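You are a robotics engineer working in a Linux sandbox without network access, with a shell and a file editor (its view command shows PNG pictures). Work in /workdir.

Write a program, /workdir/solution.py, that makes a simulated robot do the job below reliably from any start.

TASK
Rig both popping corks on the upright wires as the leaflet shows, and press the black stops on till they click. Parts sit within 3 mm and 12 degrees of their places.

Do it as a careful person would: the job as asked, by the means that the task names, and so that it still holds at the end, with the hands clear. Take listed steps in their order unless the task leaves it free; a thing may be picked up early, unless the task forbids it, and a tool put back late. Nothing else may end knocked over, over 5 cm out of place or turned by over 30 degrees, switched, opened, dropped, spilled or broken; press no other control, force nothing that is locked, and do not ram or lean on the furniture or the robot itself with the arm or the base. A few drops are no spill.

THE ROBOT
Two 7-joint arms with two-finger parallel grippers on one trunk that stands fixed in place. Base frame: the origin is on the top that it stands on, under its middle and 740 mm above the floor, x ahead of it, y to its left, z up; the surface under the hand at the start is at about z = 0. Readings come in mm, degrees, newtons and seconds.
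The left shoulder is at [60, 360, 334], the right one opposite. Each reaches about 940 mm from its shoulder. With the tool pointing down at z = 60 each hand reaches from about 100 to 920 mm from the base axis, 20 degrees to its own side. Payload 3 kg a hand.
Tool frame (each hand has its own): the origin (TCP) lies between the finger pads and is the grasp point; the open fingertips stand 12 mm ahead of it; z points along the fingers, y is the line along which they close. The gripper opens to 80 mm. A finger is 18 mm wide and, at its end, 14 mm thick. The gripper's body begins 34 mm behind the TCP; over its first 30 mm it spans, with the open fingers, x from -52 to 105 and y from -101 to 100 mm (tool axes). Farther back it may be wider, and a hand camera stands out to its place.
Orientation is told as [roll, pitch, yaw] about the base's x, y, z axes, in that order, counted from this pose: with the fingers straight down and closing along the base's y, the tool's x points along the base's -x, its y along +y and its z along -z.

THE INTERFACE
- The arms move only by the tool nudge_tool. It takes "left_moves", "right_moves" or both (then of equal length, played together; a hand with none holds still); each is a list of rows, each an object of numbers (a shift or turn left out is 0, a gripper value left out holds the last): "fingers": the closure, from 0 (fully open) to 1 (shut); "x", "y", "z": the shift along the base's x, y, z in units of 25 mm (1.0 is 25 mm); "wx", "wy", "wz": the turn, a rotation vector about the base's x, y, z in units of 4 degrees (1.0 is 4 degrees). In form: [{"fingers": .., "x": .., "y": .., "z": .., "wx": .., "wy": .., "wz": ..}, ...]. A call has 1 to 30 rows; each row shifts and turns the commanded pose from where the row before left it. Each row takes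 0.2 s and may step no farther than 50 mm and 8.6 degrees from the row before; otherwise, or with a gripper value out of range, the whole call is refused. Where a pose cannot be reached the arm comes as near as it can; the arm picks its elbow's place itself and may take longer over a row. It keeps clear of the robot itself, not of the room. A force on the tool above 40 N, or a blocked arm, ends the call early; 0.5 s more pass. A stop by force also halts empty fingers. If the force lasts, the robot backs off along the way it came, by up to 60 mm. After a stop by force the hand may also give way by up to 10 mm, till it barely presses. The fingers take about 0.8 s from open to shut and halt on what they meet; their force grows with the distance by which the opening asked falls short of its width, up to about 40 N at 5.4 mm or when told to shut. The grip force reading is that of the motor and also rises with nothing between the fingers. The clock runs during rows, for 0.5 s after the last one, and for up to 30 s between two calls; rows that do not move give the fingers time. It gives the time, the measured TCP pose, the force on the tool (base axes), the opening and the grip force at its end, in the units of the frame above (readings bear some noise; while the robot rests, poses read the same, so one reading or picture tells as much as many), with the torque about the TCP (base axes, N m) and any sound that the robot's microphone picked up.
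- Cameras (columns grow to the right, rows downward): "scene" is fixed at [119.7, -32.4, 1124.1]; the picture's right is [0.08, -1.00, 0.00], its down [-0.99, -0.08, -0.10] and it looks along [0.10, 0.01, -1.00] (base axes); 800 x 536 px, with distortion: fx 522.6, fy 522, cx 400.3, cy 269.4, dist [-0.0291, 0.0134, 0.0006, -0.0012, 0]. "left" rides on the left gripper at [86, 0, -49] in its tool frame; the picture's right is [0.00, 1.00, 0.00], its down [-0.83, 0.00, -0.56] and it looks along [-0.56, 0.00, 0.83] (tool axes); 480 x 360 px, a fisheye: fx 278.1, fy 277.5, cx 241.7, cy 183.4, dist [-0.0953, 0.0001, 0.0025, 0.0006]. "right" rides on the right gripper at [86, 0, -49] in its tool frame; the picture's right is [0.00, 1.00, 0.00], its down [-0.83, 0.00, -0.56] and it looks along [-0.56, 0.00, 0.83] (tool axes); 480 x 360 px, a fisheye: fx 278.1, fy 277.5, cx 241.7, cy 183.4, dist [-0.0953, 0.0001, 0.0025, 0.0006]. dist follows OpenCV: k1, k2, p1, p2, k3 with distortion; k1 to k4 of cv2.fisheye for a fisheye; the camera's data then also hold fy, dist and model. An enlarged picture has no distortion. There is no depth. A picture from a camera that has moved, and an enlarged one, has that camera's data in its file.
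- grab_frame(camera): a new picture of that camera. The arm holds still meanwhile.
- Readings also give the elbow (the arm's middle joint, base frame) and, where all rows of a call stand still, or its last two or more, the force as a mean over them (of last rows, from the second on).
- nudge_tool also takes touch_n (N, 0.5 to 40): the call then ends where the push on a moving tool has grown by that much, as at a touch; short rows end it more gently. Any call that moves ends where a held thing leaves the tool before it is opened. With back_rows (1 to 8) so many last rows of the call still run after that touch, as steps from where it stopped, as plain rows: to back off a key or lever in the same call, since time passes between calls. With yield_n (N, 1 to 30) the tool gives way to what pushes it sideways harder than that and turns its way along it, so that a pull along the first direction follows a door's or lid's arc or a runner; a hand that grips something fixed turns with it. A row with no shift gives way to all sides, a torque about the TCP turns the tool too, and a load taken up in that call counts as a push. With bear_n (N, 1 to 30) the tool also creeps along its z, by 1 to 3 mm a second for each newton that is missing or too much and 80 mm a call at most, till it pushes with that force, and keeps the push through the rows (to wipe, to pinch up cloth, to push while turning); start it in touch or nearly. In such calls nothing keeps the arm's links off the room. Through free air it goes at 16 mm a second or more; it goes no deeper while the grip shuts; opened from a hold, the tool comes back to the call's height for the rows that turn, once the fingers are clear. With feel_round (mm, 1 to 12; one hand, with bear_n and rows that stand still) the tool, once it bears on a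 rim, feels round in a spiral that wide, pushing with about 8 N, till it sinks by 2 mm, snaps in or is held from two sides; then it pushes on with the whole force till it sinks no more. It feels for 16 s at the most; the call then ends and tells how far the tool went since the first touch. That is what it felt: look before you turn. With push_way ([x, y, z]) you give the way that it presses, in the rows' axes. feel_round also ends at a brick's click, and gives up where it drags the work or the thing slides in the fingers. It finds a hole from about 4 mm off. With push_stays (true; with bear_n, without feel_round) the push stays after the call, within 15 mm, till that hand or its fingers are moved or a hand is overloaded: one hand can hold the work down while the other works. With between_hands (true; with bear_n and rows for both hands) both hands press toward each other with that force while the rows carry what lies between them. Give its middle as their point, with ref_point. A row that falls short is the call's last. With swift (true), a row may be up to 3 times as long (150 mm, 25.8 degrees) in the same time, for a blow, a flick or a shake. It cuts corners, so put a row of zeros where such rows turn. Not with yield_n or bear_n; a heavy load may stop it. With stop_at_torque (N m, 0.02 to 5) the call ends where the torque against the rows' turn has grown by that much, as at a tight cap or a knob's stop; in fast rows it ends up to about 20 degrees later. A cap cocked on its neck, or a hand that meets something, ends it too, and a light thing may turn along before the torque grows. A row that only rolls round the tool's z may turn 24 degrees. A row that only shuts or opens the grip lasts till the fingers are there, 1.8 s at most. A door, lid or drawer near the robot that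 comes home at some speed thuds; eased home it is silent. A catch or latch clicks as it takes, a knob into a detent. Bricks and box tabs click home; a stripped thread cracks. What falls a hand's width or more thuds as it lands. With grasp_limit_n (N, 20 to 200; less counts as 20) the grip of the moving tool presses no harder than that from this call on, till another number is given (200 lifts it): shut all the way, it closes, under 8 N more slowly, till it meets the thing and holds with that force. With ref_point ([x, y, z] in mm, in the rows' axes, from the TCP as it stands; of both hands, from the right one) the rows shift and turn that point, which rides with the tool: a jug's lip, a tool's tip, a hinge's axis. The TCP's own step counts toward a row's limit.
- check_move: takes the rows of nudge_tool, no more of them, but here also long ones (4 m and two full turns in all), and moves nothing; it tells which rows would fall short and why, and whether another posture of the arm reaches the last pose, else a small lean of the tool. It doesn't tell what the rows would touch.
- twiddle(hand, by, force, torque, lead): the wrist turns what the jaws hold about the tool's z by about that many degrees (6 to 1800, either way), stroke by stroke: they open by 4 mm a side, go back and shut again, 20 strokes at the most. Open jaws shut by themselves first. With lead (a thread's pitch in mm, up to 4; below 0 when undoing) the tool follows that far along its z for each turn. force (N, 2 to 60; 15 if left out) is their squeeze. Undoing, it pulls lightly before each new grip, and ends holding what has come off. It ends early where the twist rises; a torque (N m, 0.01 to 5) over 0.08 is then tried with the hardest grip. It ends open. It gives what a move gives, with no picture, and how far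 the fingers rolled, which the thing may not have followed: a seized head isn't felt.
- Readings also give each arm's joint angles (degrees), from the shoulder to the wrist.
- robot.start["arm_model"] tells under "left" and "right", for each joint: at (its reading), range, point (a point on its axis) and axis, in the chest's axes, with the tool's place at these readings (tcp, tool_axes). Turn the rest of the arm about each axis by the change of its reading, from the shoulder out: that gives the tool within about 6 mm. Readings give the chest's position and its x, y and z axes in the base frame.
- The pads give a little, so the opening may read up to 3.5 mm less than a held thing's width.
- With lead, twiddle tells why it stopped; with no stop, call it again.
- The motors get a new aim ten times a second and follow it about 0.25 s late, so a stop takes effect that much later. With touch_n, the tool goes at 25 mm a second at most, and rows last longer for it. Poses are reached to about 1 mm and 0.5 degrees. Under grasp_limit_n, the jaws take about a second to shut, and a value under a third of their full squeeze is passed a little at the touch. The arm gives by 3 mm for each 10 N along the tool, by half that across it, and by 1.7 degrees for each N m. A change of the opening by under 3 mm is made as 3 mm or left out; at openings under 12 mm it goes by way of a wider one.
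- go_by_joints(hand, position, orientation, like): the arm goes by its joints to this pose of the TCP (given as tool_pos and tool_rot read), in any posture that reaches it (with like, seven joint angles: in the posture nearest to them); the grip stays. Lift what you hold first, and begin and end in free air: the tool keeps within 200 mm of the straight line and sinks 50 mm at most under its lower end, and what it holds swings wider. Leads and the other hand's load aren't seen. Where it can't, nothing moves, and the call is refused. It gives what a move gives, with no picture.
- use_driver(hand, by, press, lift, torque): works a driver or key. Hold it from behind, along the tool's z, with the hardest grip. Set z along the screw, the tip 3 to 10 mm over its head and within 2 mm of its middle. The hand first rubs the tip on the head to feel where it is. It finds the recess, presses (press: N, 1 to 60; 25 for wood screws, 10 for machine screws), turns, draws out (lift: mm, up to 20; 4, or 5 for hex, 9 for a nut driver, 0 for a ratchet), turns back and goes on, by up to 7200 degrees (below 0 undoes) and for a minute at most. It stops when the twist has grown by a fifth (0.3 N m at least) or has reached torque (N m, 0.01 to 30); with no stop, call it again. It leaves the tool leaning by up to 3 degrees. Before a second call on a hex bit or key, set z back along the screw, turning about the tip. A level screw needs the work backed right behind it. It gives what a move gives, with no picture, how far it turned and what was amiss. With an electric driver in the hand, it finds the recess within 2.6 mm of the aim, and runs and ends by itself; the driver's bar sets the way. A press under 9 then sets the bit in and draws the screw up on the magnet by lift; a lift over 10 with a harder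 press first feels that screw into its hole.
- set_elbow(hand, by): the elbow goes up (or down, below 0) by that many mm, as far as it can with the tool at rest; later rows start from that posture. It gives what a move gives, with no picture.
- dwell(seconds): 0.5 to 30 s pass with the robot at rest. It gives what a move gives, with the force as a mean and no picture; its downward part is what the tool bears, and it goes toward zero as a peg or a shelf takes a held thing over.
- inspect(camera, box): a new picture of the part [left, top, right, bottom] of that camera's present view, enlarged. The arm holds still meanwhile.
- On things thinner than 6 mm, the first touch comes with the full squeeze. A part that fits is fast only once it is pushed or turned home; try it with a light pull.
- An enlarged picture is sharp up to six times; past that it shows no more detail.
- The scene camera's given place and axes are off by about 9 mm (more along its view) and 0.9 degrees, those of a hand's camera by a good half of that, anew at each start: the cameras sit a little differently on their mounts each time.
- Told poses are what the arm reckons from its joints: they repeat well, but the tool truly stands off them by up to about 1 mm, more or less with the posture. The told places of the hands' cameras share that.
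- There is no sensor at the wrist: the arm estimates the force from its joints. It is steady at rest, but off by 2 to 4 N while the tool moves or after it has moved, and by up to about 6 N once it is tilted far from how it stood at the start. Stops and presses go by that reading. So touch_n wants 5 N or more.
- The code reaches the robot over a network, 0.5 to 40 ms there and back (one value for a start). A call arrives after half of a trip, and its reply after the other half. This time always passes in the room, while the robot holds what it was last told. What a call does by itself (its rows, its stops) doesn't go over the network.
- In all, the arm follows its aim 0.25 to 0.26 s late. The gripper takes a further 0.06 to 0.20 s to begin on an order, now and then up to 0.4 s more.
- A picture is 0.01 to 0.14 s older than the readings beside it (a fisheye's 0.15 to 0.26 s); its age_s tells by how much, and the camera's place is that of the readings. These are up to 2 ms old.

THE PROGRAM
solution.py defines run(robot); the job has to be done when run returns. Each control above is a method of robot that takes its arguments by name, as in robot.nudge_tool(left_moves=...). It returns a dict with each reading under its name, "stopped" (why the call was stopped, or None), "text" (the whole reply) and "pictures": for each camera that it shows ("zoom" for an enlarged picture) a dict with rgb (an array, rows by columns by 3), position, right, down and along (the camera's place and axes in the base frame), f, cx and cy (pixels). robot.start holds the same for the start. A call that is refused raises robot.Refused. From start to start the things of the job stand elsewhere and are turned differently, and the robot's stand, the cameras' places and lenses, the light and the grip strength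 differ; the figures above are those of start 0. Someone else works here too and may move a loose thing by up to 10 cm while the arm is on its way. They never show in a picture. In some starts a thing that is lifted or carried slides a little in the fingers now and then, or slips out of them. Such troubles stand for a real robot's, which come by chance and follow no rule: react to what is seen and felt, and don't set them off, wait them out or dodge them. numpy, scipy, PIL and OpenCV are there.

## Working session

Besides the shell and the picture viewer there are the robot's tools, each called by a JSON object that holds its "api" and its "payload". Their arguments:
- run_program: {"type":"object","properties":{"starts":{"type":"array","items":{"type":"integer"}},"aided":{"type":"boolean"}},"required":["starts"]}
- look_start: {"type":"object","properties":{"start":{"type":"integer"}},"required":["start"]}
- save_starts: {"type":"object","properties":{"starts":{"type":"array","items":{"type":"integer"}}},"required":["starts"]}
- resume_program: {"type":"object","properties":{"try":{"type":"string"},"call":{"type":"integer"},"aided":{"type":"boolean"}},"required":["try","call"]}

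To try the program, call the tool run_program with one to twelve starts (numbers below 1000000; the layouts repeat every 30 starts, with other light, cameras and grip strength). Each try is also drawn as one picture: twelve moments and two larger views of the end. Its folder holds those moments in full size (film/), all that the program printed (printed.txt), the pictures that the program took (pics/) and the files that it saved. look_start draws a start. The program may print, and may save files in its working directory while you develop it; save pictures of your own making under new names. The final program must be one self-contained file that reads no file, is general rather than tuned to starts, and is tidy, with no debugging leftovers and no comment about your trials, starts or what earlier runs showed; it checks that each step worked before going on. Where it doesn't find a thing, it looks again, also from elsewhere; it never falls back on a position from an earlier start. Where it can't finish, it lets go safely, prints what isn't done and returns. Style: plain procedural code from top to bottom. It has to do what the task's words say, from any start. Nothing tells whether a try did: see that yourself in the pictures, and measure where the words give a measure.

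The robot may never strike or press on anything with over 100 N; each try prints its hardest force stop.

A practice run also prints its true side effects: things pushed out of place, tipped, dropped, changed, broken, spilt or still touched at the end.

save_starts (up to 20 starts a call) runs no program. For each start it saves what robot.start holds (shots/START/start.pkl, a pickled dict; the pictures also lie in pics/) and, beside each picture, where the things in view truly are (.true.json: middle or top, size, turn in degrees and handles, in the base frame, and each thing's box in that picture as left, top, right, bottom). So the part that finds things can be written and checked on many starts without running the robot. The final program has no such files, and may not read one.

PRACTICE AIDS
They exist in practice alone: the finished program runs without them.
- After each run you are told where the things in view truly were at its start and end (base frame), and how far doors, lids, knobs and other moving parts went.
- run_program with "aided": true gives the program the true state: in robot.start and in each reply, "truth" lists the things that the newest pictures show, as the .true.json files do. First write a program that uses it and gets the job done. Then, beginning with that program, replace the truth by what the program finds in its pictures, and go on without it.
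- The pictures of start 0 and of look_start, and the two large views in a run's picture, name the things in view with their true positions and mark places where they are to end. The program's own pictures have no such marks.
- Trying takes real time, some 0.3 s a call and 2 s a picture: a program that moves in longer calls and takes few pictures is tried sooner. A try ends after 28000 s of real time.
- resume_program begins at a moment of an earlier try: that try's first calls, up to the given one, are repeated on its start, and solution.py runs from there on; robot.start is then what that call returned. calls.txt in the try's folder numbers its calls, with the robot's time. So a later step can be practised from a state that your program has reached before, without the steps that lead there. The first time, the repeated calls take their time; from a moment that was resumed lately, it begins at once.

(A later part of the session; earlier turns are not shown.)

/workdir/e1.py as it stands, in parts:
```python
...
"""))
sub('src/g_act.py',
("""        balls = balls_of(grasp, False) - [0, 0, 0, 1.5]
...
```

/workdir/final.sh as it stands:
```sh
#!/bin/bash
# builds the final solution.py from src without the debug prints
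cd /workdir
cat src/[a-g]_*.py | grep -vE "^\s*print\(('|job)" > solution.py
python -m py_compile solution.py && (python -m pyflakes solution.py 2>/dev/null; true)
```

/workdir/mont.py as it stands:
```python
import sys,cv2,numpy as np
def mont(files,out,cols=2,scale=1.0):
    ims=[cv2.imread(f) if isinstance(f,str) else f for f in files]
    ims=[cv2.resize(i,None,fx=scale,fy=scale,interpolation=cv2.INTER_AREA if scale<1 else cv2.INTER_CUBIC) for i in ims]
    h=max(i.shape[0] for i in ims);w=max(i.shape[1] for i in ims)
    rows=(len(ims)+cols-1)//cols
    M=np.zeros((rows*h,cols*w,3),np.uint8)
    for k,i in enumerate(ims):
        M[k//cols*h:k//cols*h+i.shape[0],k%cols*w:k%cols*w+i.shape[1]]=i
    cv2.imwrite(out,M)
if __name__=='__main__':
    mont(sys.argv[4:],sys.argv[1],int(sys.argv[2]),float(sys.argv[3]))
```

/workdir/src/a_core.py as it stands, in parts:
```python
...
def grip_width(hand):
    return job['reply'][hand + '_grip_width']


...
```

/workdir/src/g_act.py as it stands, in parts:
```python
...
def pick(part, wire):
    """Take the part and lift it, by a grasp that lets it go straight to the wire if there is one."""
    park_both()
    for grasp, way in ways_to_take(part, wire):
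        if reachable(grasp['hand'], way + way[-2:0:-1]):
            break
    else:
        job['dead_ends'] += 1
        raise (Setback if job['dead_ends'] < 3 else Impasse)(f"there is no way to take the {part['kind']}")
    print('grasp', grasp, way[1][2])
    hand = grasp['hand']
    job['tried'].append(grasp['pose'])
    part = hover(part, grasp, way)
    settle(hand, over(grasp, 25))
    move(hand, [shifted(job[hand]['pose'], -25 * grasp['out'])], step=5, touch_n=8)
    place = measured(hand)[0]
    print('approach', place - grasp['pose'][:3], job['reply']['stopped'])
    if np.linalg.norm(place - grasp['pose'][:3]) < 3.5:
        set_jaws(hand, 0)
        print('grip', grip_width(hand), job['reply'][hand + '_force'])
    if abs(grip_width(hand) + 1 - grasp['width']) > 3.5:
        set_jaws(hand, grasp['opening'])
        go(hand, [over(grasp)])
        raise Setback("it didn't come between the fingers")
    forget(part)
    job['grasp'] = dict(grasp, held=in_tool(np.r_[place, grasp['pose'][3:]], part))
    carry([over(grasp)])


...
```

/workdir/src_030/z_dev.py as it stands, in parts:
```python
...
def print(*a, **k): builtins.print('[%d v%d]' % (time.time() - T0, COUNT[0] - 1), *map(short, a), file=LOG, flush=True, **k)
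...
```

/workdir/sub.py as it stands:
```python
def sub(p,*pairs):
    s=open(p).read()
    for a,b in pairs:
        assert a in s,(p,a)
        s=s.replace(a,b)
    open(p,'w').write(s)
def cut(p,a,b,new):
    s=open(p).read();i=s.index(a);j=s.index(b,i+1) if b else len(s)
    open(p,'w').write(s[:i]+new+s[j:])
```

View /workdir/v/leaflets.png

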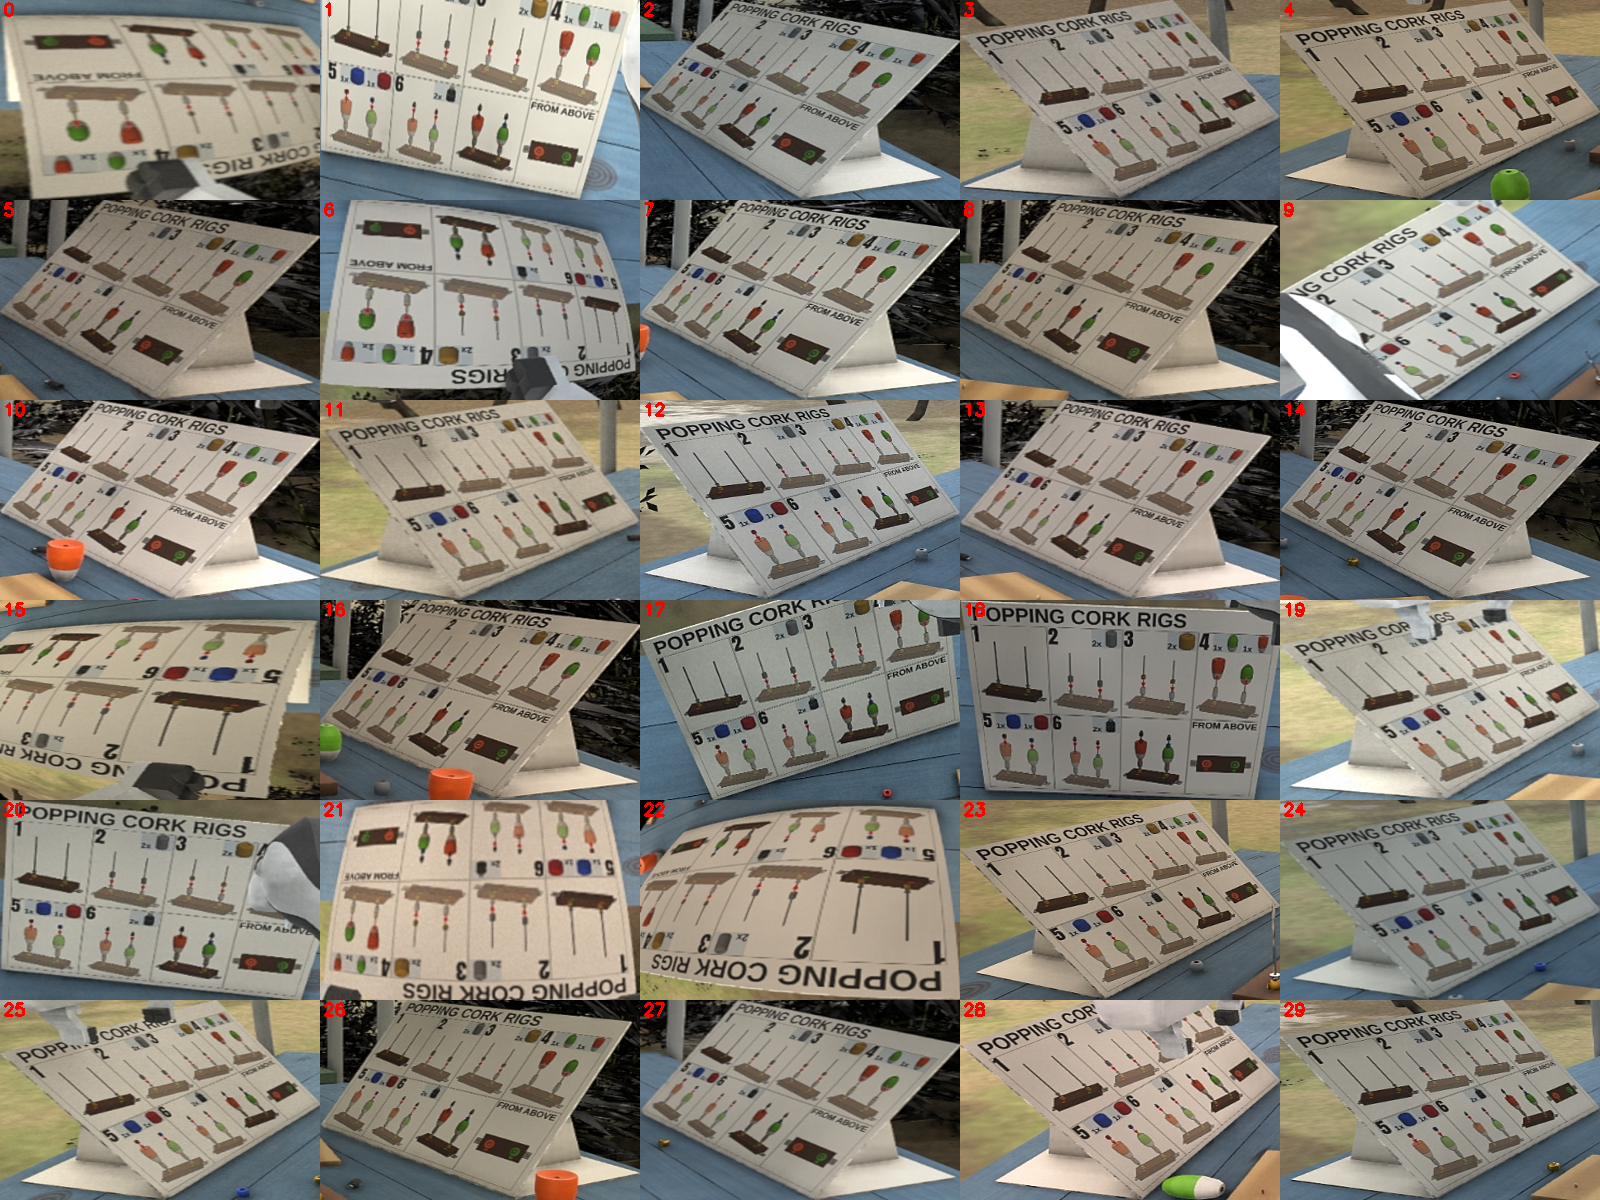

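{"api": "run_program", "payload": {"starts": [220,221,222,223,224,225,226,227,228,229]}}

```text
start 220: the program ran to its end; ended at 783 s after 547 calls; force stops 0; side effects: none; picture: runs/033_start220/film.png
truly, at the start (base frame, mm): egg weight middle [392.0, -12.0, 11.0], turned 36.0 degrees; brass bead middle [239.0, 16.0, 7.0], turned 51.0 degrees; orange popping cork middle [405.0, -188.0, 33.0], turned -176.0 degrees; red bead middle [424.0, -296.0, 7.0], turned -136.0 degrees; brass bead middle [495.0, 170.0, 7.0], turned -117.0 degrees; green popping cork middle [361.0, 92.0, 33.0], turned -177.0 degrees; line stop middle [433.0, -83.0, 7.0], turned 157.0 degrees; line stop middle [213.0, -35.0, 7.0], turned 36.0 degrees; cork leaflet middle [572.0, -84.0, 133.0], turned -91.0 degrees
truly, at the end (base frame, mm): egg weight middle [290.0, -60.0, 61.0], turned 44.0 degrees; brass bead middle [290.0, -60.0, 79.0], turned -144.0 degrees; orange popping cork middle [291.0, 40.0, 118.0], turned 176.0 degrees; red bead middle [290.0, 40.0, 158.0], turned -142.0 degrees; egg weight middle [290.0, 39.0, 61.0], turned -173.0 degrees; brass bead middle [290.0, 39.0, 79.0], turned 136.0 degrees; green popping cork middle [290.0, -59.0, 118.0], turned -171.0 degrees; blue bead middle [290.0, -60.0, 158.0], turned -173.0 degrees; line stop middle [290.0, -60.0, 193.0], turned -60.0 degrees; line stop middle [290.0, 40.0, 193.0], turned 20.0 degrees
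The brass bead: as the arm stands now, it would touch something.
The black stop: it has to be taken anew to reach the wire.
The wire by the orange dot is rigged.
The wire by the green dot is rigged.

start 221: the program ran to its end; ended at 820 s after 627 calls; force stops 0; side effects: none; picture: runs/033_start221/film.png
truly, at the start (base frame, mm): egg weight middle [381.0, 214.0, 21.0], turned -115.0 degrees; brass bead middle [274.0, -114.0, 7.0], turned -129.0 degrees; orange popping cork middle [392.0, -214.0, 43.0], turned 96.0 degrees; red bead middle [267.0, -155.0, 17.0], turned -113.0 degrees; egg weight middle [220.0, -24.0, 11.0], turned -115.0 degrees; brass bead middle [272.0, 195.0, 17.0], turned -144.0 degrees; green popping cork middle [316.0, 424.0, 33.0], turned 101.0 degrees; blue bead middle [383.0, 270.0, 17.0], turned -97.0 degrees; line stop middle [493.0, -89.0, 7.0], turned -142.0 degrees; line stop middle [403.0, 55.0, 7.0], turned 93.0 degrees; cork leaflet middle [635.0, 19.0, 133.0], turned -91.0 degrees
truly, at the end (base frame, mm): egg weight middle [341.0, 90.0, 61.0], turned -111.0 degrees; brass bead middle [341.0, -10.0, 79.0], turned -98.0 degrees; orange popping cork middle [340.0, 89.0, 118.0], turned 94.0 degrees; red bead middle [341.0, 90.0, 158.0], turned -117.0 degrees; egg weight middle [340.0, -9.0, 61.0], turned -136.0 degrees; brass bead middle [340.0, 90.0, 79.0], turned -165.0 degrees; green popping cork middle [339.0, -10.0, 118.0], turned 112.0 degrees; blue bead middle [340.0, -9.0, 158.0], turned -86.0 degrees; line stop middle [340.0, -10.0, 193.0], turned 15.0 degrees; line stop middle [340.0, 90.0, 193.0], turned 73.0 degrees
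The brass bead: it didn't come between the fingers.
The brass bead: it slipped out of the fingers.
The black stop: it has to be taken anew to reach the wire.
The wire by the orange dot is rigged.
The wire by the green dot is rigged.

start 222: the program ran to its end; ended at 653 s after 488 calls; force stops 0; side effects: none; picture: runs/033_start222/film.png
truly, at the start (base frame, mm): egg weight middle [512.0, 159.0, 11.0], turned -78.0 degrees; brass bead middle [378.0, -257.0, 7.0], turned -171.0 degrees; orange popping cork middle [291.0, -9.0, 33.0], turned -171.0 degrees; red bead middle [265.0, 145.0, 7.0], turned 87.0 degrees; egg weight middle [307.0, 149.0, 11.0], turned -120.0 degrees; brass bead middle [318.0, 78.0, 7.0], turned -111.0 degrees; green popping cork middle [496.0, 54.0, 33.0], turned 27.0 degrees; blue bead middle [256.0, 229.0, 7.0], turned -67.0 degrees; line stop middle [312.0, 191.0, 7.0], turned 109.0 degrees; line stop middle [125.0, -209.0, 7.0], turned 77.0 degrees; cork peg board middle [380.0, 325.0, 9.0], turned -90.0 degrees; cork leaflet middle [682.0, 142.0, 133.0], turned -88.0 degrees; bead peg board middle [380.0, -145.0, 9.0], turned -90.0 degrees
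truly, at the end (base frame, mm): egg weight middle [390.0, 139.0, 61.0], turned -54.0 degrees; brass bead middle [390.0, 40.0, 79.0], turned 170.0 degrees; orange popping cork middle [390.0, 140.0, 118.0], turned -123.0 degrees; red bead middle [391.0, 140.0, 158.0], turned 98.0 degrees; egg weight middle [390.0, 41.0, 61.0], turned -37.0 degrees; brass bead middle [390.0, 139.0, 79.0], turned -125.0 degrees; green popping cork middle [389.0, 40.0, 118.0], turned 30.0 degrees; blue bead middle [390.0, 41.0, 158.0], turned -63.0 degrees; line stop middle [390.0, 140.0, 193.0], turned 54.0 degrees; line stop middle [390.0, 40.0, 193.0], turned -14.0 degrees; cork peg board middle [380.0, 325.0, 9.0], turned -90.0 degrees
The wire by the orange dot is rigged.
The wire by the green dot is rigged.

start 223: the program ran to its end; ended at 679 s after 501 calls; force stops 0; side effects: none; picture: runs/033_start223/film.png
truly, at the start (base frame, mm): egg weight middle [448.0, 289.0, 7.0], turned 117.0 degrees; brass bead middle [228.0, 22.0, 7.0], turned -77.0 degrees; orange popping cork middle [242.0, -43.0, 33.0], turned -77.0 degrees; red bead middle [235.0, -320.0, 7.0], turned -90.0 degrees; egg weight middle [292.0, 276.0, 21.0], turned 72.0 degrees; brass bead middle [267.0, 14.0, 7.0], turned -171.0 degrees; green popping cork middle [350.0, 184.0, 33.0], turned 102.0 degrees; blue bead middle [454.0, 39.0, 7.0], turned 27.0 degrees; line stop middle [424.0, -79.0, 7.0], turned 59.0 degrees; line stop middle [457.0, -26.0, 7.0], turned -68.0 degrees; cork leaflet middle [638.0, -42.0, 133.0], turned -90.0 degrees; cork peg board middle [317.0, 274.0, 9.0], turned -63.0 degrees
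truly, at the end (base frame, mm): egg weight middle [389.0, 91.0, 61.0], turned -172.0 degrees; brass bead middle [390.0, 90.0, 79.0], turned -128.0 degrees; orange popping cork middle [390.0, 90.0, 118.0], turned -80.0 degrees; red bead middle [390.0, 89.0, 158.0], turned -97.0 degrees; egg weight middle [390.0, -11.0, 61.0], turned 20.0 degrees; brass bead middle [390.0, -10.0, 79.0], turned 164.0 degrees; green popping cork middle [391.0, -10.0, 118.0], turned 52.0 degrees; blue bead middle [390.0, -10.0, 158.0], turned 14.0 degrees; line stop middle [390.0, -10.0, 193.0], turned -108.0 degrees; line stop middle [390.0, 90.0, 193.0], turned 24.0 degrees; cork peg board middle [317.0, 274.0, 9.0], turned -63.0 degrees
The wire by the orange dot is rigged.
The wire by the green dot is rigged.

start 224: the program ran to its end; ended at 704 s after 516 calls; force stops 0; side effects: none; picture: runs/033_start224/film.png
truly, at the start (base frame, mm): egg weight middle [474.0, -91.0, 11.0], turned -4.0 degrees; brass bead middle [226.0, -121.0, 7.0], turned 129.0 degrees; orange popping cork middle [338.0, -383.0, 43.0], turned -32.0 degrees; red bead middle [208.0, -179.0, 7.0], turned -81.0 degrees; egg weight middle [258.0, 186.0, 11.0], turned 172.0 degrees; brass bead middle [522.0, -188.0, 7.0], turned -154.0 degrees; green popping cork middle [433.0, 131.0, 43.0], turned 145.0 degrees; blue bead middle [149.0, 33.0, 7.0], turned -109.0 degrees; line stop middle [217.0, -278.0, 7.0], turned 59.0 degrees; line stop middle [306.0, -117.0, 7.0], turned -114.0 degrees; bead peg board middle [416.0, -374.0, 9.0], turned -104.0 degrees; cork leaflet middle [653.0, -124.0, 133.0], turned -90.0 degrees; cork peg board middle [403.0, 105.0, 9.0], turned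 -82.0 degrees
truly, at the end (base frame, mm): egg weight middle [390.0, -160.0, 61.0], turned -9.0 degrees; brass bead middle [390.0, -60.0, 79.0], turned 133.0 degrees; orange popping cork middle [389.0, -60.0, 118.0], turned -39.0 degrees; red bead middle [390.0, -60.0, 158.0], turned -90.0 degrees; egg weight middle [390.0, -60.0, 61.0], turned 180.0 degrees; brass bead middle [390.0, -160.0, 79.0], turned -146.0 degrees; green popping cork middle [391.0, -160.0, 118.0], turned 140.0 degrees; blue bead middle [390.0, -160.0, 158.0], turned -104.0 degrees; line stop middle [390.0, -160.0, 193.0], turned -65.0 degrees; line stop middle [390.0, -60.0, 193.0], turned 130.0 degrees; bead peg board middle [416.0, -374.0, 9.0], turned -104.0 degrees
The black stop: it has to be taken anew to reach the wire.
The wire by the orange dot is rigged.
The wire by the green dot is rigged.

start 225: the program ran to its end; ended at 1058 s after 685 calls; force stops 0; side effects: none; picture: runs/033_start225/film.png
truly, at the start (base frame, mm): egg weight middle [436.0, 149.0, 11.0], turned 71.0 degrees; brass bead middle [127.0, -193.0, 7.0], turned 101.0 degrees; orange popping cork middle [480.0, -8.0, 17.0], turned -153.0 degrees; red bead middle [270.0, 66.0, 7.0], turned -51.0 degrees; egg weight middle [519.0, 233.0, 11.0], turned 66.0 degrees; brass bead middle [176.0, 28.0, 7.0], turned 8.0 degrees; green popping cork middle [297.0, 156.0, 33.0], turned 150.0 degrees; blue bead middle [359.0, 425.0, 7.0], turned -82.0 degrees; line stop middle [387.0, -186.0, 17.0], turned 76.0 degrees; line stop middle [290.0, -295.0, 7.0], turned 135.0 degrees; cork leaflet middle [662.0, 4.0, 133.0], turned -96.0 degrees; cork peg board middle [380.0, 275.0, 9.0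], turned -90.0 degrees
truly, at the end (base frame, mm): egg weight middle [390.0, -10.0, 61.0], turned 53.0 degrees; brass bead middle [389.0, -10.0, 79.0], turned 98.0 degrees; orange popping cork middle [389.0, 91.0, 118.0], turned 87.0 degrees; red bead middle [390.0, 90.0, 158.0], turned -35.0 degrees; egg weight middle [390.0, 90.0, 61.0], turned 68.0 degrees; brass bead middle [390.0, 90.0, 79.0], turned 0.0 degrees; green popping cork middle [391.0, -11.0, 118.0], turned 68.0 degrees; blue bead middle [390.0, -10.0, 158.0], turned -81.0 degrees; line stop middle [390.0, 90.0, 193.0], turned 15.0 degrees; line stop middle [390.0, -10.0, 193.0], turned -15.0 degrees; cork peg board middle [380.0, 275.0, 9.0], turned -90.0 degrees
The orange cork: it didn't come between the fingers.
The orange cork: it didn't come between the fingers.
The orange cork: it didn't come between the fingers.
The orange cork: it didn't come between the fingers.
The orange cork: it didn't come between the fingers.
The orange cork: it has to be taken anew to reach the wire.
The orange cork: as the arm stands now, it would touch something.
The orange cork: it has to be taken anew to reach the wire.
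The blue bead: it is no longer in its place.
The wire by the orange dot is rigged.
The wire by the green dot is rigged.

start 226: the program ran to its end; ended at 875 s after 699 calls; force stops 0; side effects: none; picture: runs/033_start226/film.png
truly, at the start (base frame, mm): egg weight middle [470.0, -53.0, 11.0], turned -145.0 degrees; brass bead middle [406.0, -311.0, 7.0], turned 95.0 degrees; orange popping cork middle [491.0, -150.0, 33.0], turned 155.0 degrees; red bead middle [306.0, 57.0, 7.0], turned 109.0 degrees; egg weight middle [303.0, 116.0, 11.0], turned 81.0 degrees; brass bead middle [237.0, 91.0, 7.0], turned -134.0 degrees; green popping cork middle [470.0, 103.0, 33.0], turned 95.0 degrees; blue bead middle [260.0, 47.0, 7.0], turned -49.0 degrees; line stop middle [279.0, 158.0, 7.0], turned 61.0 degrees; line stop middle [359.0, -270.0, 7.0], turned 106.0 degrees; cork leaflet middle [654.0, 109.0, 133.0], turned -87.0 degrees; bead peg board middle [333.0, -163.0, 9.0], turned -85.0 degrees
truly, at the end (base frame, mm): egg weight middle [389.0, -10.0, 61.0], turned -135.0 degrees; brass bead middle [389.0, -10.0, 79.0], turned 85.0 degrees; orange popping cork middle [390.0, 90.0, 118.0], turned 166.0 degrees; red bead middle [389.0, 90.0, 158.0], turned 113.0 degrees; egg weight middle [391.0, 90.0, 61.0], turned -172.0 degrees; brass bead middle [391.0, 90.0, 79.0], turned -130.0 degrees; green popping cork middle [391.0, -10.0, 118.0], turned 82.0 degrees; blue bead middle [390.0, -10.0, 158.0], turned -24.0 degrees; line stop middle [390.0, -10.0, 193.0], turned 177.0 degrees; line stop middle [390.0, 90.0, 193.0], turned 105.0 degrees; cork peg board middle [380.0, 275.0, 9.0], turned -90.0 degrees
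The brass bead: it is no longer in its place.
The orange cork: it slipped out of the fingers.
The black stop: it slipped out of the fingers.
The wire by the orange dot is rigged.
The wire by the green dot is rigged.

start 227: the program ran to its end; ended at 699 s after 504 calls; force stops 0; side effects: none; picture: runs/033_start227/film.png
truly, at the start (base frame, mm): egg weight middle [188.0, 80.0, 11.0], turned 142.0 degrees; brass bead middle [150.0, -267.0, 7.0], turned -27.0 degrees; orange popping cork middle [328.0, -162.0, 43.0], turned 170.0 degrees; red bead middle [368.0, -26.0, 7.0], turned 126.0 degrees; egg weight middle [229.0, 333.0, 21.0], turned -31.0 degrees; brass bead middle [183.0, 401.0, 7.0], turned -119.0 degrees; green popping cork middle [374.0, 322.0, 43.0], turned 142.0 degrees; blue bead middle [141.0, 220.0, 7.0], turned 128.0 degrees; line stop middle [128.0, -131.0, 7.0], turned -75.0 degrees; line stop middle [141.0, 61.0, 7.0], turned 26.0 degrees; cork leaflet middle [539.0, 54.0, 133.0], turned -80.0 degrees
truly, at the end (base frame, mm): egg weight middle [290.0, -10.0, 61.0], turned -103.0 degrees; brass bead middle [290.0, -10.0, 79.0], turned -59.0 degrees; orange popping cork middle [290.0, 90.0, 118.0], turned 165.0 degrees; red bead middle [290.0, 90.0, 158.0], turned 121.0 degrees; egg weight middle [291.0, 90.0, 61.0], turned -35.0 degrees; brass bead middle [290.0, 90.0, 79.0], turned -62.0 degrees; green popping cork middle [290.0, -10.0, 118.0], turned 169.0 degrees; blue bead middle [291.0, -10.0, 158.0], turned 138.0 degrees; line stop middle [290.0, -10.0, 193.0], turned -45.0 degrees; line stop middle [290.0, 90.0, 193.0], turned -15.0 degrees; cork peg board middle [280.0, 275.0, 9.0], turned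 -90.0 degrees
The wire by the orange dot is rigged.
The wire by the green dot is rigged.

start 228: the program ran to its end; ended at 749 s after 528 calls; force stops 0; side effects: none; picture: runs/033_start228/film.png
truly, at the start (base frame, mm): egg weight middle [202.0, 23.0, 11.0], turned 128.0 degrees; brass bead middle [132.0, 3.0, 7.0], turned 163.0 degrees; orange popping cork middle [83.0, -16.0, 33.0], turned -107.0 degrees; red bead middle [222.0, -86.0, 7.0], turned 7.0 degrees; egg weight middle [325.0, 268.0, 21.0], turned 30.0 degrees; brass bead middle [385.0, 61.0, 7.0], turned 173.0 degrees; green popping cork middle [260.0, 155.0, 33.0], turned 64.0 degrees; blue bead middle [152.0, 147.0, 7.0], turned 28.0 degrees; line stop middle [209.0, -272.0, 17.0], turned 180.0 degrees; line stop middle [165.0, 34.0, 7.0], turned 83.0 degrees; cork leaflet middle [522.0, 39.0, 133.0], turned -88.0 degrees
truly, at the end (base frame, mm): egg weight middle [289.0, -10.0, 61.0], turned 141.0 degrees; brass bead middle [290.0, -10.0, 79.0], turned 124.0 degrees; orange popping cork middle [290.0, 90.0, 118.0], turned -44.0 degrees; red bead middle [290.0, 90.0, 158.0], turned 70.0 degrees; egg weight middle [290.0, 90.0, 61.0], turned 35.0 degrees; brass bead middle [290.0, 90.0, 79.0], turned 171.0 degrees; green popping cork middle [291.0, -10.0, 118.0], turned -1.0 degrees; blue bead middle [291.0, -10.0, 158.0], turned 98.0 degrees; line stop middle [290.0, -10.0, 193.0], turned -84.0 degrees; line stop middle [290.0, 90.0, 193.0], turned -59.0 degrees; cork peg board middle [257.0, 313.0, 9.0], turned -65.0 degrees
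The black stop: it has to be taken anew to reach the wire.
The wire by the orange dot is rigged.
The wire by the green dot is rigged.

start 229: the program ran to its end; ended at 685 s after 512 calls; force stops 0; side effects: none; picture: runs/033_start229/film.png
truly, at the start (base frame, mm): egg weight middle [486.0, 102.0, 11.0], turned -79.0 degrees; brass bead middle [391.0, -214.0, 17.0], turned 7.0 degrees; orange popping cork middle [456.0, -63.0, 33.0], turned -144.0 degrees; red bead middle [292.0, 49.0, 7.0], turned -102.0 degrees; brass bead middle [548.0, 369.0, 7.0], turned -118.0 degrees; green popping cork middle [322.0, 242.0, 43.0], turned 179.0 degrees; blue bead middle [196.0, 68.0, 7.0], turned 64.0 degrees; line stop middle [239.0, -24.0, 7.0], turned -10.0 degrees; line stop middle [302.0, 102.0, 7.0], turned 33.0 degrees; cork leaflet middle [651.0, 91.0, 133.0], turned -86.0 degrees
truly, at the end (base frame, mm): egg weight middle [391.0, -10.0, 61.0], turned -112.0 degrees; brass bead middle [390.0, -10.0, 79.0], turned 17.0 degrees; orange popping cork middle [390.0, 91.0, 118.0], turned -148.0 degrees; red bead middle [390.0, 90.0, 158.0], turned -114.0 degrees; egg weight middle [390.0, 90.0, 61.0], turned -53.0 degrees; brass bead middle [390.0, 90.0, 79.0], turned -114.0 degrees; green popping cork middle [391.0, -11.0, 118.0], turned -176.0 degrees; blue bead middle [391.0, -10.0, 158.0], turned 67.0 degrees; line stop middle [390.0, -10.0, 193.0], turned -45.0 degrees; line stop middle [390.0, 90.0, 193.0], turned 60.0 degrees; cork peg board middle [372.0, 271.0, 9.0], turned -89.0 degrees
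The egg weight: it is no longer in its place.
The wire by the orange dot is rigged.
The wire by the green dot is rigged.
```

```bash
cd /workdir && ls runs/033_start225/pics | wc -l; ls runs/033_start225/pics | tail -3; ls runs/033_start225/film; awk '$2>300 && $2<560' runs/033_start225/calls.txt | awk '{printf "%s:%s:%s ", $1,int($2),substr($4,1,3)}'; cat st.sh; cat lg.sh; cat off.py | head -50
```

```text
300
728_zoom.png
741_zoom.json
741_zoom.png
00_0s.png
01_34s.png
02_71s.png
03_131s.png
04_185s.png
05_261s.png
06_361s.png
07_501s.png
08_654s.png
09_807s.png
10_945s.png
11_1058s.png
253:302:nud 254:303:nud 255:304:ins 256:304:che 257:306:nud 258:306:nud 259:306:ins 260:307:ins 261:307:che 262:312:nud 263:315:che 264:321:nud 265:323:nud 266:323:ins 267:325:nud 268:326:nud 269:328:nud 270:330:nud 271:330:nud 272:332:nud 273:332:che 274:339:nud 275:340:nud 276:340:che 277:344:nud 278:345:nud 279:345:ins 280:346:ins 281:346:che 282:351:nud 283:355:che 284:360:nud 285:362:nud 286:362:ins 287:365:nud 288:366:nud 289:367:nud 290:369:nud 291:371:nud 292:372:nud 293:374:nud 294:374:che 295:380:nud 296:381:nud 297:381:che 298:385:nud 299:386:nud 300:386:ins 301:388:ins 302:388:che 303:392:nud 304:395:che 305:402:nud 306:403:nud 307:403:ins 308:406:nud 309:407:nud 310:408:nud 311:410:nud 312:412:nud 313:413:nud 314:414:nud 315:414:che 316:421:nud 317:422:nud 318:422:che 319:427:nud 320:427:nud 321:427:ins 322:428:ins 323:429:che 324:433:nud 325:438:che 326:444:nud 327:446:nud 328:446:ins 329:448:nud 330:449:nud 331:450:nud 332:453:nud 333:454:nud 334:455:nud 335:457:nud 336:457:che 337:463:nud 338:464:nud 339:464:che 340:468:nud 341:469:nud 342:469:ins 343:470:ins 344:470:che 345:475:nud 346:480:che 347:486:nud 348:491:nud 349:493:nud 350:493:ins 351:495:nud 352:496:nud 353:497:nud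 354:499:nud 355:501:nud 356:502:nud 357:504:nud 358:504:che 359:510:nud 360:516:nud 361:516:che 362:521:nud 363:521:nud 364:521:ins 365:523:ins 366:523:che 367:528:nud 368:534:che 369:540:nud 370:541:nud 371:541:ins 372:544:nud 373:545:nud 374:546:nud 375:548:nud 376:549:nud 377:551:nud 378:556:che #!/bin/bash
for d in runs/$1_*; do echo "-- $d refusals $(grep -c REFUSED $d/log.txt)"; sed "s/stopped in row.*tool got/TOUCH/; s/egg weight/egg/g; s/ bead//g; s/black stop/stop/g; s/  */ /g; s/; the commanded.*//; s/stopped in row//" $d/log.txt | awk '/ lower .*True/&&p~/ held /{print "   miss",$0} /The [a-z]*( cork)?:|SLID|STOPPED|set down|Giving|Look|lacks|END|Traceback|Error|approach.*(TOUCH|stopped)|couldn/{print} {p=$0}' | grep -v "no longer in its\|STOPPED carry.*left the tool" | sed 's/held .*still/still/' | cut -c1-${2:-130} | head -${3:-14}; done
#!/bin/bash
cat runs/$1*/log.txt | sed "s/stopped in row.*tool got/TOUCH/; s/egg weight/egg/g; s/ bead//g; s/black stop/stop/g; s/  */ /g" | cut -c1-${2:-200} | grep -v '^{\| dots \| pads \|^   '
import pickle,glob,time,os
from mont import mont
import numpy as np
np.set_printoptions(suppress=True, precision=2, linewidth=200)
for f in sorted(glob.glob('src/[a-y]_*.py')): exec(compile(open(f).read(),f,'exec'))
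STARTS=[3,8,9,12,13,14,15,18,21,29]
def data(s,run='010'):
    D=pickle.load(open(f'runs/{run}_start{s}/data.pkl','rb'))
    job.clear()
    for h in SIDE: job[h]={'mount':np.zeros(6)}
    return D
def draw(view,edges,scale=1,crop=None,col=(255,0,255)):
    im=view['rgb'][...,::-1].copy();p,n,w=edges;o=np.zeros(2)
    if crop:
        c=p[w>0].mean(0);o=np.clip(np.round(c-crop/2),0,480-crop).astype(int);im=im[o[1]:o[1]+crop,o[0]:o[0]+crop]
    im=cv2.resize(im,None,fx=scale,fy=scale,interpolation=cv2.INTER_CUBIC)
    for q in p[w>0]: cv2.circle(im,tuple(np.round(((q-o+.5)*scale-.5)*16).astype(int)),12,col,-1,cv2.LINE_AA,4)
    return im
def cal(s):
    D=data(s);M,X=pickle.load(open('v/mounts.pkl','rb'))[s]
    for h in SIDE: job[h]['mount']=M[h]
    for h in SIDE:
        T=np.concatenate([tones_of(v['rgb'][::4,::4],0).reshape(-1,3) for v in D['views'] if v['hand']==h and v['by']=='tile'][2:4]);w=T[:,:2].sum(1)
        job[h]['cast']=np.r_[np.median(T[w<np.percentile(w,60),:2],0)-[-.19,-.12],0]
    for v in D['views']: v['camera']=camera_of(v);v['tones']=tones_of(v['rgb'],job[v['hand']]['cast'])
    D['stand']=X;D['things']=list(D['truth'].values());D['tiles']=[v for v in D['views'] if v['by']=='tile']
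    return D
def kname(n): return {'line stop':'black stop','green popping cork':'green cork','orange popping cork':'orange cork'}.get(n,n)
class Fake: pass
def fake(s):
    r=Fake();r.start=pickle.load(open(f'shots/{s}/start.pkl','rb'));begin(r);job['reply']=dict(r.start)
    job.update(stand=np.array([390,0,0.]),leaflet=np.array([900,0,0.]),wires=[],parts=[],boards=[])
    for h in SIDE: job[h]['rest']=state_of(h)[1]
    for h in SIDE:
        st=follow(h,state_of(h),[np.array([400,SIDE[h]*450,400,0,25.])],np.array([[0,0,0,0.]]),[]) 
        job[h]['rest']=st[1];setstate(h,st)
def setstate(h,st): job[h]['pose']=st[0];job['reply'][h+'_joint angles']=st[1]
def load(run,n):
    d=glob.glob(f'runs/{run}*' if isinstance(run,str) else 'runs/%03d_*'%run)[0]
    v=pickle.load(open(f'{d}/views/{n:03d}.pkl','rb'))
    job.clear();job.update(v['job']);job['reply']={h+'_joint angles':v['angles'][h] for h in SIDE}
    v['tones']=tones_of(v['rgb'],v['cast']);return v
def show(ims,cols=4,name='v/x.png'):
    ims=[i['rgb'][...,::-1] if isinstance(i,dict) else i for i in ims]
    h=max(i.shape[0] for i in ims);w=max(i.shape[1] for i in ims);cols=min(cols,len(ims));rows=-(-len(ims)//cols)
    out=np.zeros((rows*h,cols*w,3),np.uint8)
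    for k,i in enumerate(ims): out[k//cols*h:k//cols*h+i.shape[0],k%cols*w:k%cols*w+i.shape[1]]=i
    cv2.imwrite(name,out)
def views_by(run,*names):
    d=glob.glob(f'runs/{run}*' if isinstance(run,str) else 'runs/%03d_*'%run)[0]
```

View /workdir/runs/033_start225/film.png

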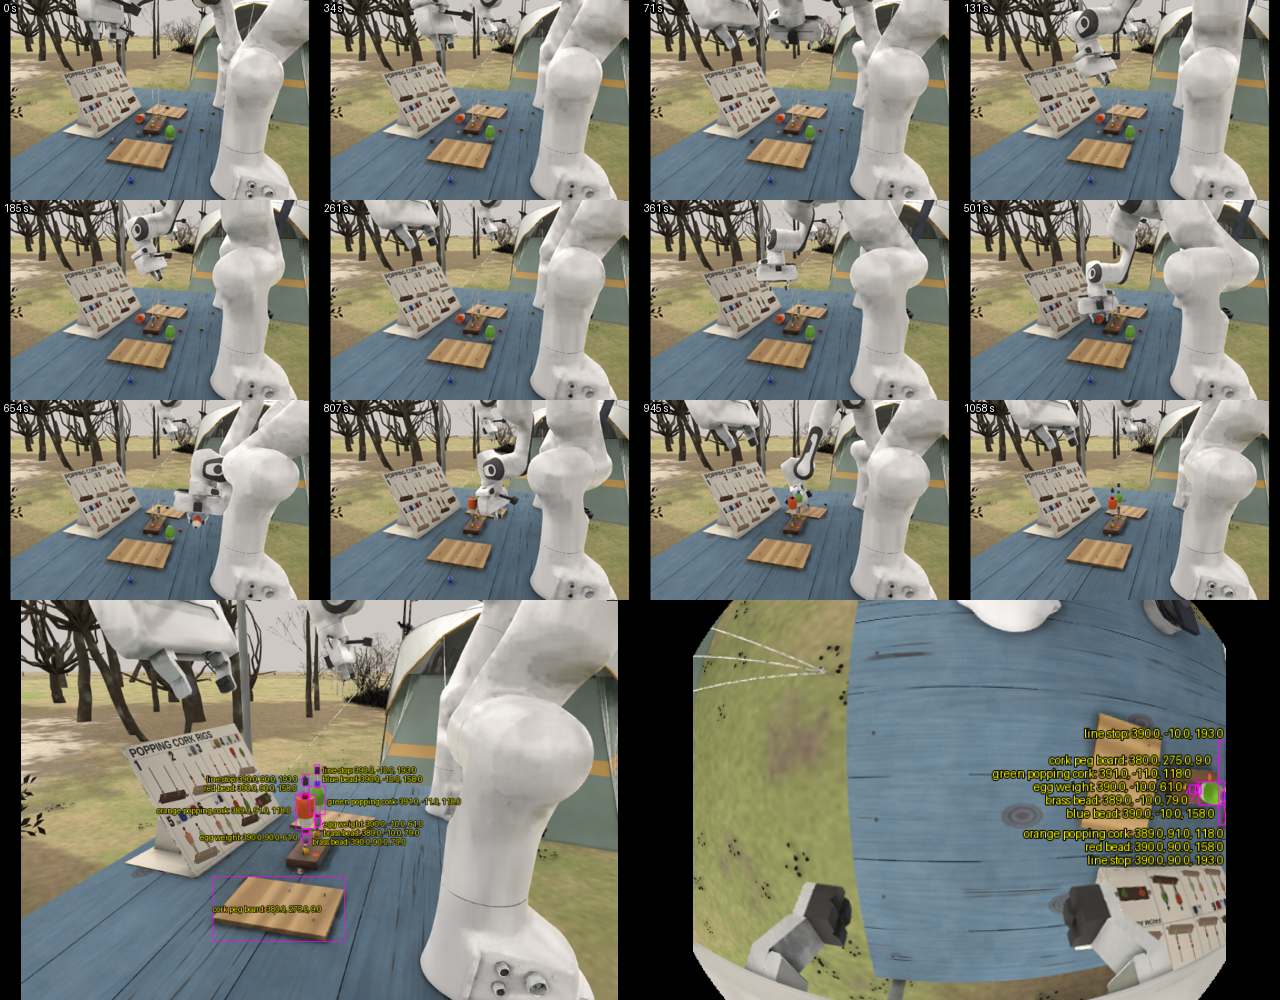

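```bash
cd /workdir && cmp solution.py solution_031.py.bak && cat src/*.py > solution.py && echo dev
```

```text
dev
```

{"api": "run_program", "payload": {"starts": [225], "aided": true}}

```text
start 225: the program ran to its end; ended at 903 s after 608 calls; force stops 0; side effects: none; picture: runs/034_start225/film.png
truly, at the start (base frame, mm): egg weight middle [436.0, 149.0, 11.0], turned 71.0 degrees; brass bead middle [127.0, -193.0, 7.0], turned 101.0 degrees; orange popping cork middle [480.0, -8.0, 17.0], turned -153.0 degrees; red bead middle [270.0, 66.0, 7.0], turned -51.0 degrees; egg weight middle [519.0, 233.0, 11.0], turned 66.0 degrees; brass bead middle [176.0, 28.0, 7.0], turned 8.0 degrees; green popping cork middle [297.0, 156.0, 33.0], turned 150.0 degrees; blue bead middle [359.0, 425.0, 7.0], turned -82.0 degrees; line stop middle [387.0, -186.0, 17.0], turned 76.0 degrees; line stop middle [290.0, -295.0, 7.0], turned 135.0 degrees; cork leaflet middle [662.0, 4.0, 133.0], turned -96.0 degrees; cork peg board middle [380.0, 275.0, 9.0], turned -90.0 degrees
truly, at the end (base frame, mm): egg weight middle [390.0, 90.0, 61.0], turned 55.0 degrees; brass bead middle [389.0, -10.0, 79.0], turned 52.0 degrees; orange popping cork middle [390.0, 90.0, 118.0], turned -20.0 degrees; red bead middle [390.0, 90.0, 158.0], turned -33.0 degrees; egg weight middle [390.0, -10.0, 61.0], turned 47.0 degrees; brass bead middle [390.0, 90.0, 79.0], turned -2.0 degrees; green popping cork middle [389.0, -10.0, 118.0], turned 59.0 degrees; blue bead middle [390.0, -10.0, 158.0], turned -87.0 degrees; line stop middle [390.0, 90.0, 193.0], turned -78.0 degrees; line stop middle [390.0, -10.0, 193.0], turned -15.0 degrees; cork peg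 board middle [380.0, 275.0, 9.0], turned -90.0 degrees
```

```bash
cd /workdir && ./final.sh && cmp solution.py solution_031.py.bak; ./lg.sh 034 260 | awk '/===== orange/{p=1} /===== green/{p=0} p' | head -70
```

```text
[260 v69] ===== orange cork
[263 v71] glance right {orange cork [481.07 -3.33 16.67] [-0.07 0.99 0.13] 1.05} {orange cork [479.62 -2.75 16.35] [0.01 1. 0.05] 0.87}
[271 v71] grasp {[479.62 -2.75 16.35 -0.57 30. ] 0 66 80 {orange cork [0. 0. 0.] [ 0. 1. -0.] 0.87 True} False 6.39 0.00 18.10 right [ 0.5 -0. 0.87]} 110.00
[276 v72] hover {orange cork [479.21 -3.82 16.17] [-0.05 0.99 0.1 ] 0.96}
[279 v72] approach [-0.21 -0.68 -0.37] None
[280 v72] grip 68.30 (-0.80 1.00 1.70)
[282 v72] The orange cork: it has to be taken anew to reach the wire.
[285 v72] set down [200. 120. 20.53 180. 30. ] 330.00
[298 v72] let go None
[310 v74] glance left {orange cork [200.16 121.2 20.97] [ 0. -1. 0.] 0.96 True} {orange cork [200.52 119. 17.28] [ 0.03 -0.99 0.1 ] 1.11}
[313 v74] grasp {[ 201.18 100.1 19.18 -268.01 -25. ] 0 40.80 54.88 {orange cork [-16.33 0. 9.71] [ 0.86 0. -0.51] 1.11 True} True 9.44 0.00 3.66 left [ 0.01 -0.42 0.91]} 170.00
[320 v74] The orange cork: as the arm stands now, it would touch something.
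[332 v76] glance left {orange cork [200.52 119. 17.28] [ 0.03 -0.99 0.1 ] 1.11 True} {orange cork [200.17 119.23 17. ] [ 0.03 -0.99 0.11] 1.09}
[336 v76] grasp {[200.82 100.35 19.05 91.99 -25. ] 0 40.80 54.88 {orange cork [-16.25 -0. 9.84] [ 0.86 0. -0.52] 1.09 True} True 9.31 0.00 6.49 right [ 0.01 -0.42 0.91]} 250.00
[341 v77] hover {orange cork [199.05 120.24 16.47] [ 0.02 -0.99 0.14] 1.36}
[344 v77] approach [-0.78 -0.62 0.52] None
[345 v77] grip 39.40 (-1.30 -0.10 1.40)
[347 v78] held [-16.29 11.05 122.88] still (1.58 [-16.53 11.06 123.37]) slid (1.57 [-16.67 11.31 123.69]) 
[348 v78] The orange cork: it has to be taken anew to reach the wire.
[350 v79] held [-16.53 11.06 123.37] still (1.60 [-16.64 11.14 123.41]) slid (1.60 [-16.76 11.24 123.48]) 
[352 v79] set down [160. 80. 22.56 135. -25. ] 110.00
[358 v79] let go None
[370 v81] glance left {orange cork [144.97 94.87 19.51] [ 0.7 -0.7 0.14] 1.36 True} {orange cork [147.62 94.09 17.62] [ 0.68 -0.71 0.15] 0.94}
[373 v81] grasp {[ 160.62 80.51 20.38 -226.23 -25. ] 0 40.80 54.75 {orange cork [-15.87 -0. 10.45] [ 0.84 0. -0.55] 0.94 True} True 10.64 0.00 3.74 left [ 0.29 -0.31 0.91]} 250.00
[380 v82] hover {orange cork [146.4 95.18 16.79] [ 0.69 -0.71 0.14] 1.34}
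[384 v82] approach [-0.13 -0.39 0.34] None
[385 v82] grip 39.40 (0.80 -0.80 -0.70)
[387 v83] held [-16. 10.67 122.78] still (1.55 [-16.03 10.49 123.33]) slid (1.55 [-13.85 12.51 129.16]) 
[388 v83] way 0.00 56.67 170.00
[409 v85] wire 0.00 [ -0.09 1.48 192. ] [-0.03 -0.06 0. ]
[410 v86] held [-16.03 10.49 123.33] still (1.51 [-15.82 10.77 122.07]) slid (1.52 [-15.96 10.53 121.53]) 
[420 v86] lower [ 0.04 -0.17 127.48] False (0.90 0.60 -1.20) None
[421 v86] let go None
[424 v87] sits orange cork 1.13 [2.64 0.14 1.23]
```

```bash
cd /workdir && cat > solution.py <<'EOF'
def run(robot):
    print({k: robot.start[k] for k in ('clock', 'right_grip_width', 'right_grasp_force', 'right_tool_pos', 'right_tool_rot', 'stopped')})
EOF
```

```text
(no output)
```

{"api": "resume_program", "payload": {"try": "033_start225", "call": 270}}

```text
start 225: the program ran to its end; ended at 330 s after 0 calls; force stops 0; side effects: pc cork0 is still touched; picture: runs/035_start225/film.png
truly, at the start (base frame, mm): egg weight middle [436.0, 149.0, 11.0], turned 71.0 degrees; brass bead middle [127.0, -193.0, 7.0], turned 101.0 degrees; orange popping cork middle [480.0, -8.0, 17.0], turned -153.0 degrees; red bead middle [270.0, 66.0, 7.0], turned -51.0 degrees; egg weight middle [519.0, 233.0, 11.0], turned 66.0 degrees; brass bead middle [176.0, 28.0, 7.0], turned 8.0 degrees; green popping cork middle [297.0, 156.0, 33.0], turned 150.0 degrees; blue bead middle [359.0, 425.0, 7.0], turned -82.0 degrees; line stop middle [387.0, -186.0, 17.0], turned 76.0 degrees; line stop middle [290.0, -295.0, 7.0], turned 135.0 degrees; cork leaflet middle [662.0, 4.0, 133.0], turned -96.0 degrees; cork peg board middle [380.0, 275.0, 9.0], turned -90.0 degrees
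truly, at the end (base frame, mm): egg weight middle [390.0, -10.0, 61.0], turned 53.0 degrees; brass bead middle [389.0, -10.0, 79.0], turned 98.0 degrees; orange popping cork middle [480.0, -4.0, 17.0], turned -153.0 degrees; red bead middle [270.0, 66.0, 7.0], turned -51.0 degrees; egg weight middle [390.0, 90.0, 61.0], turned 68.0 degrees; brass bead middle [390.0, 90.0, 79.0], turned 0.0 degrees; green popping cork middle [297.0, 156.0, 33.0], turned 150.0 degrees; blue bead middle [359.0, 425.0, 7.0], turned -82.0 degrees; line stop middle [387.0, -186.0, 17.0], turned 76.0 degrees; line stop middle [290.0, -295.0, 7.0], turned 135.0 degrees; bead peg board middle [381.0, -157.0, 9.0], turned -100.0 degrees; cork leaflet middle [662.0, 4.0, 133.0], turned -96.0 degrees; cork peg board middle [380.0, 275.0, 9.0], turned -90.0 degrees
{'clock': 330.0, 'right_grip_width': 68.7, 'right_grasp_force': 23.0, 'right_tool_pos': [478.8, -3.4, 16.0], 'right_tool_rot': [0.0, 30.1, 3.1], 'stopped': None}
```

```bash
cd /workdir && ./final.sh && cmp solution.py solution_031.py.bak && echo restored
```

```text
restored
```

```bash
cd /workdir && cat > e2.py <<'EOF'
from sub import sub
sub('src/g_act.py', ("    if abs(grip_width(hand) + 1 - grasp['width']) > 3.5:", "    if abs(grip_width(hand) + 1 - grasp['width']) > max(3.5, grasp['width'] / 10):"))
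EOF
PYTHONPATH=. python e2.py && ./final.sh && diff solution.py solution_031.py.bak; cp solution.py solution_036.py.bak
```

```text
1324c1324
<     if abs(grip_width(hand) + 1 - grasp['width']) > max(3.5, grasp['width'] / 10):
---
>     if abs(grip_width(hand) + 1 - grasp['width']) > 3.5:
```

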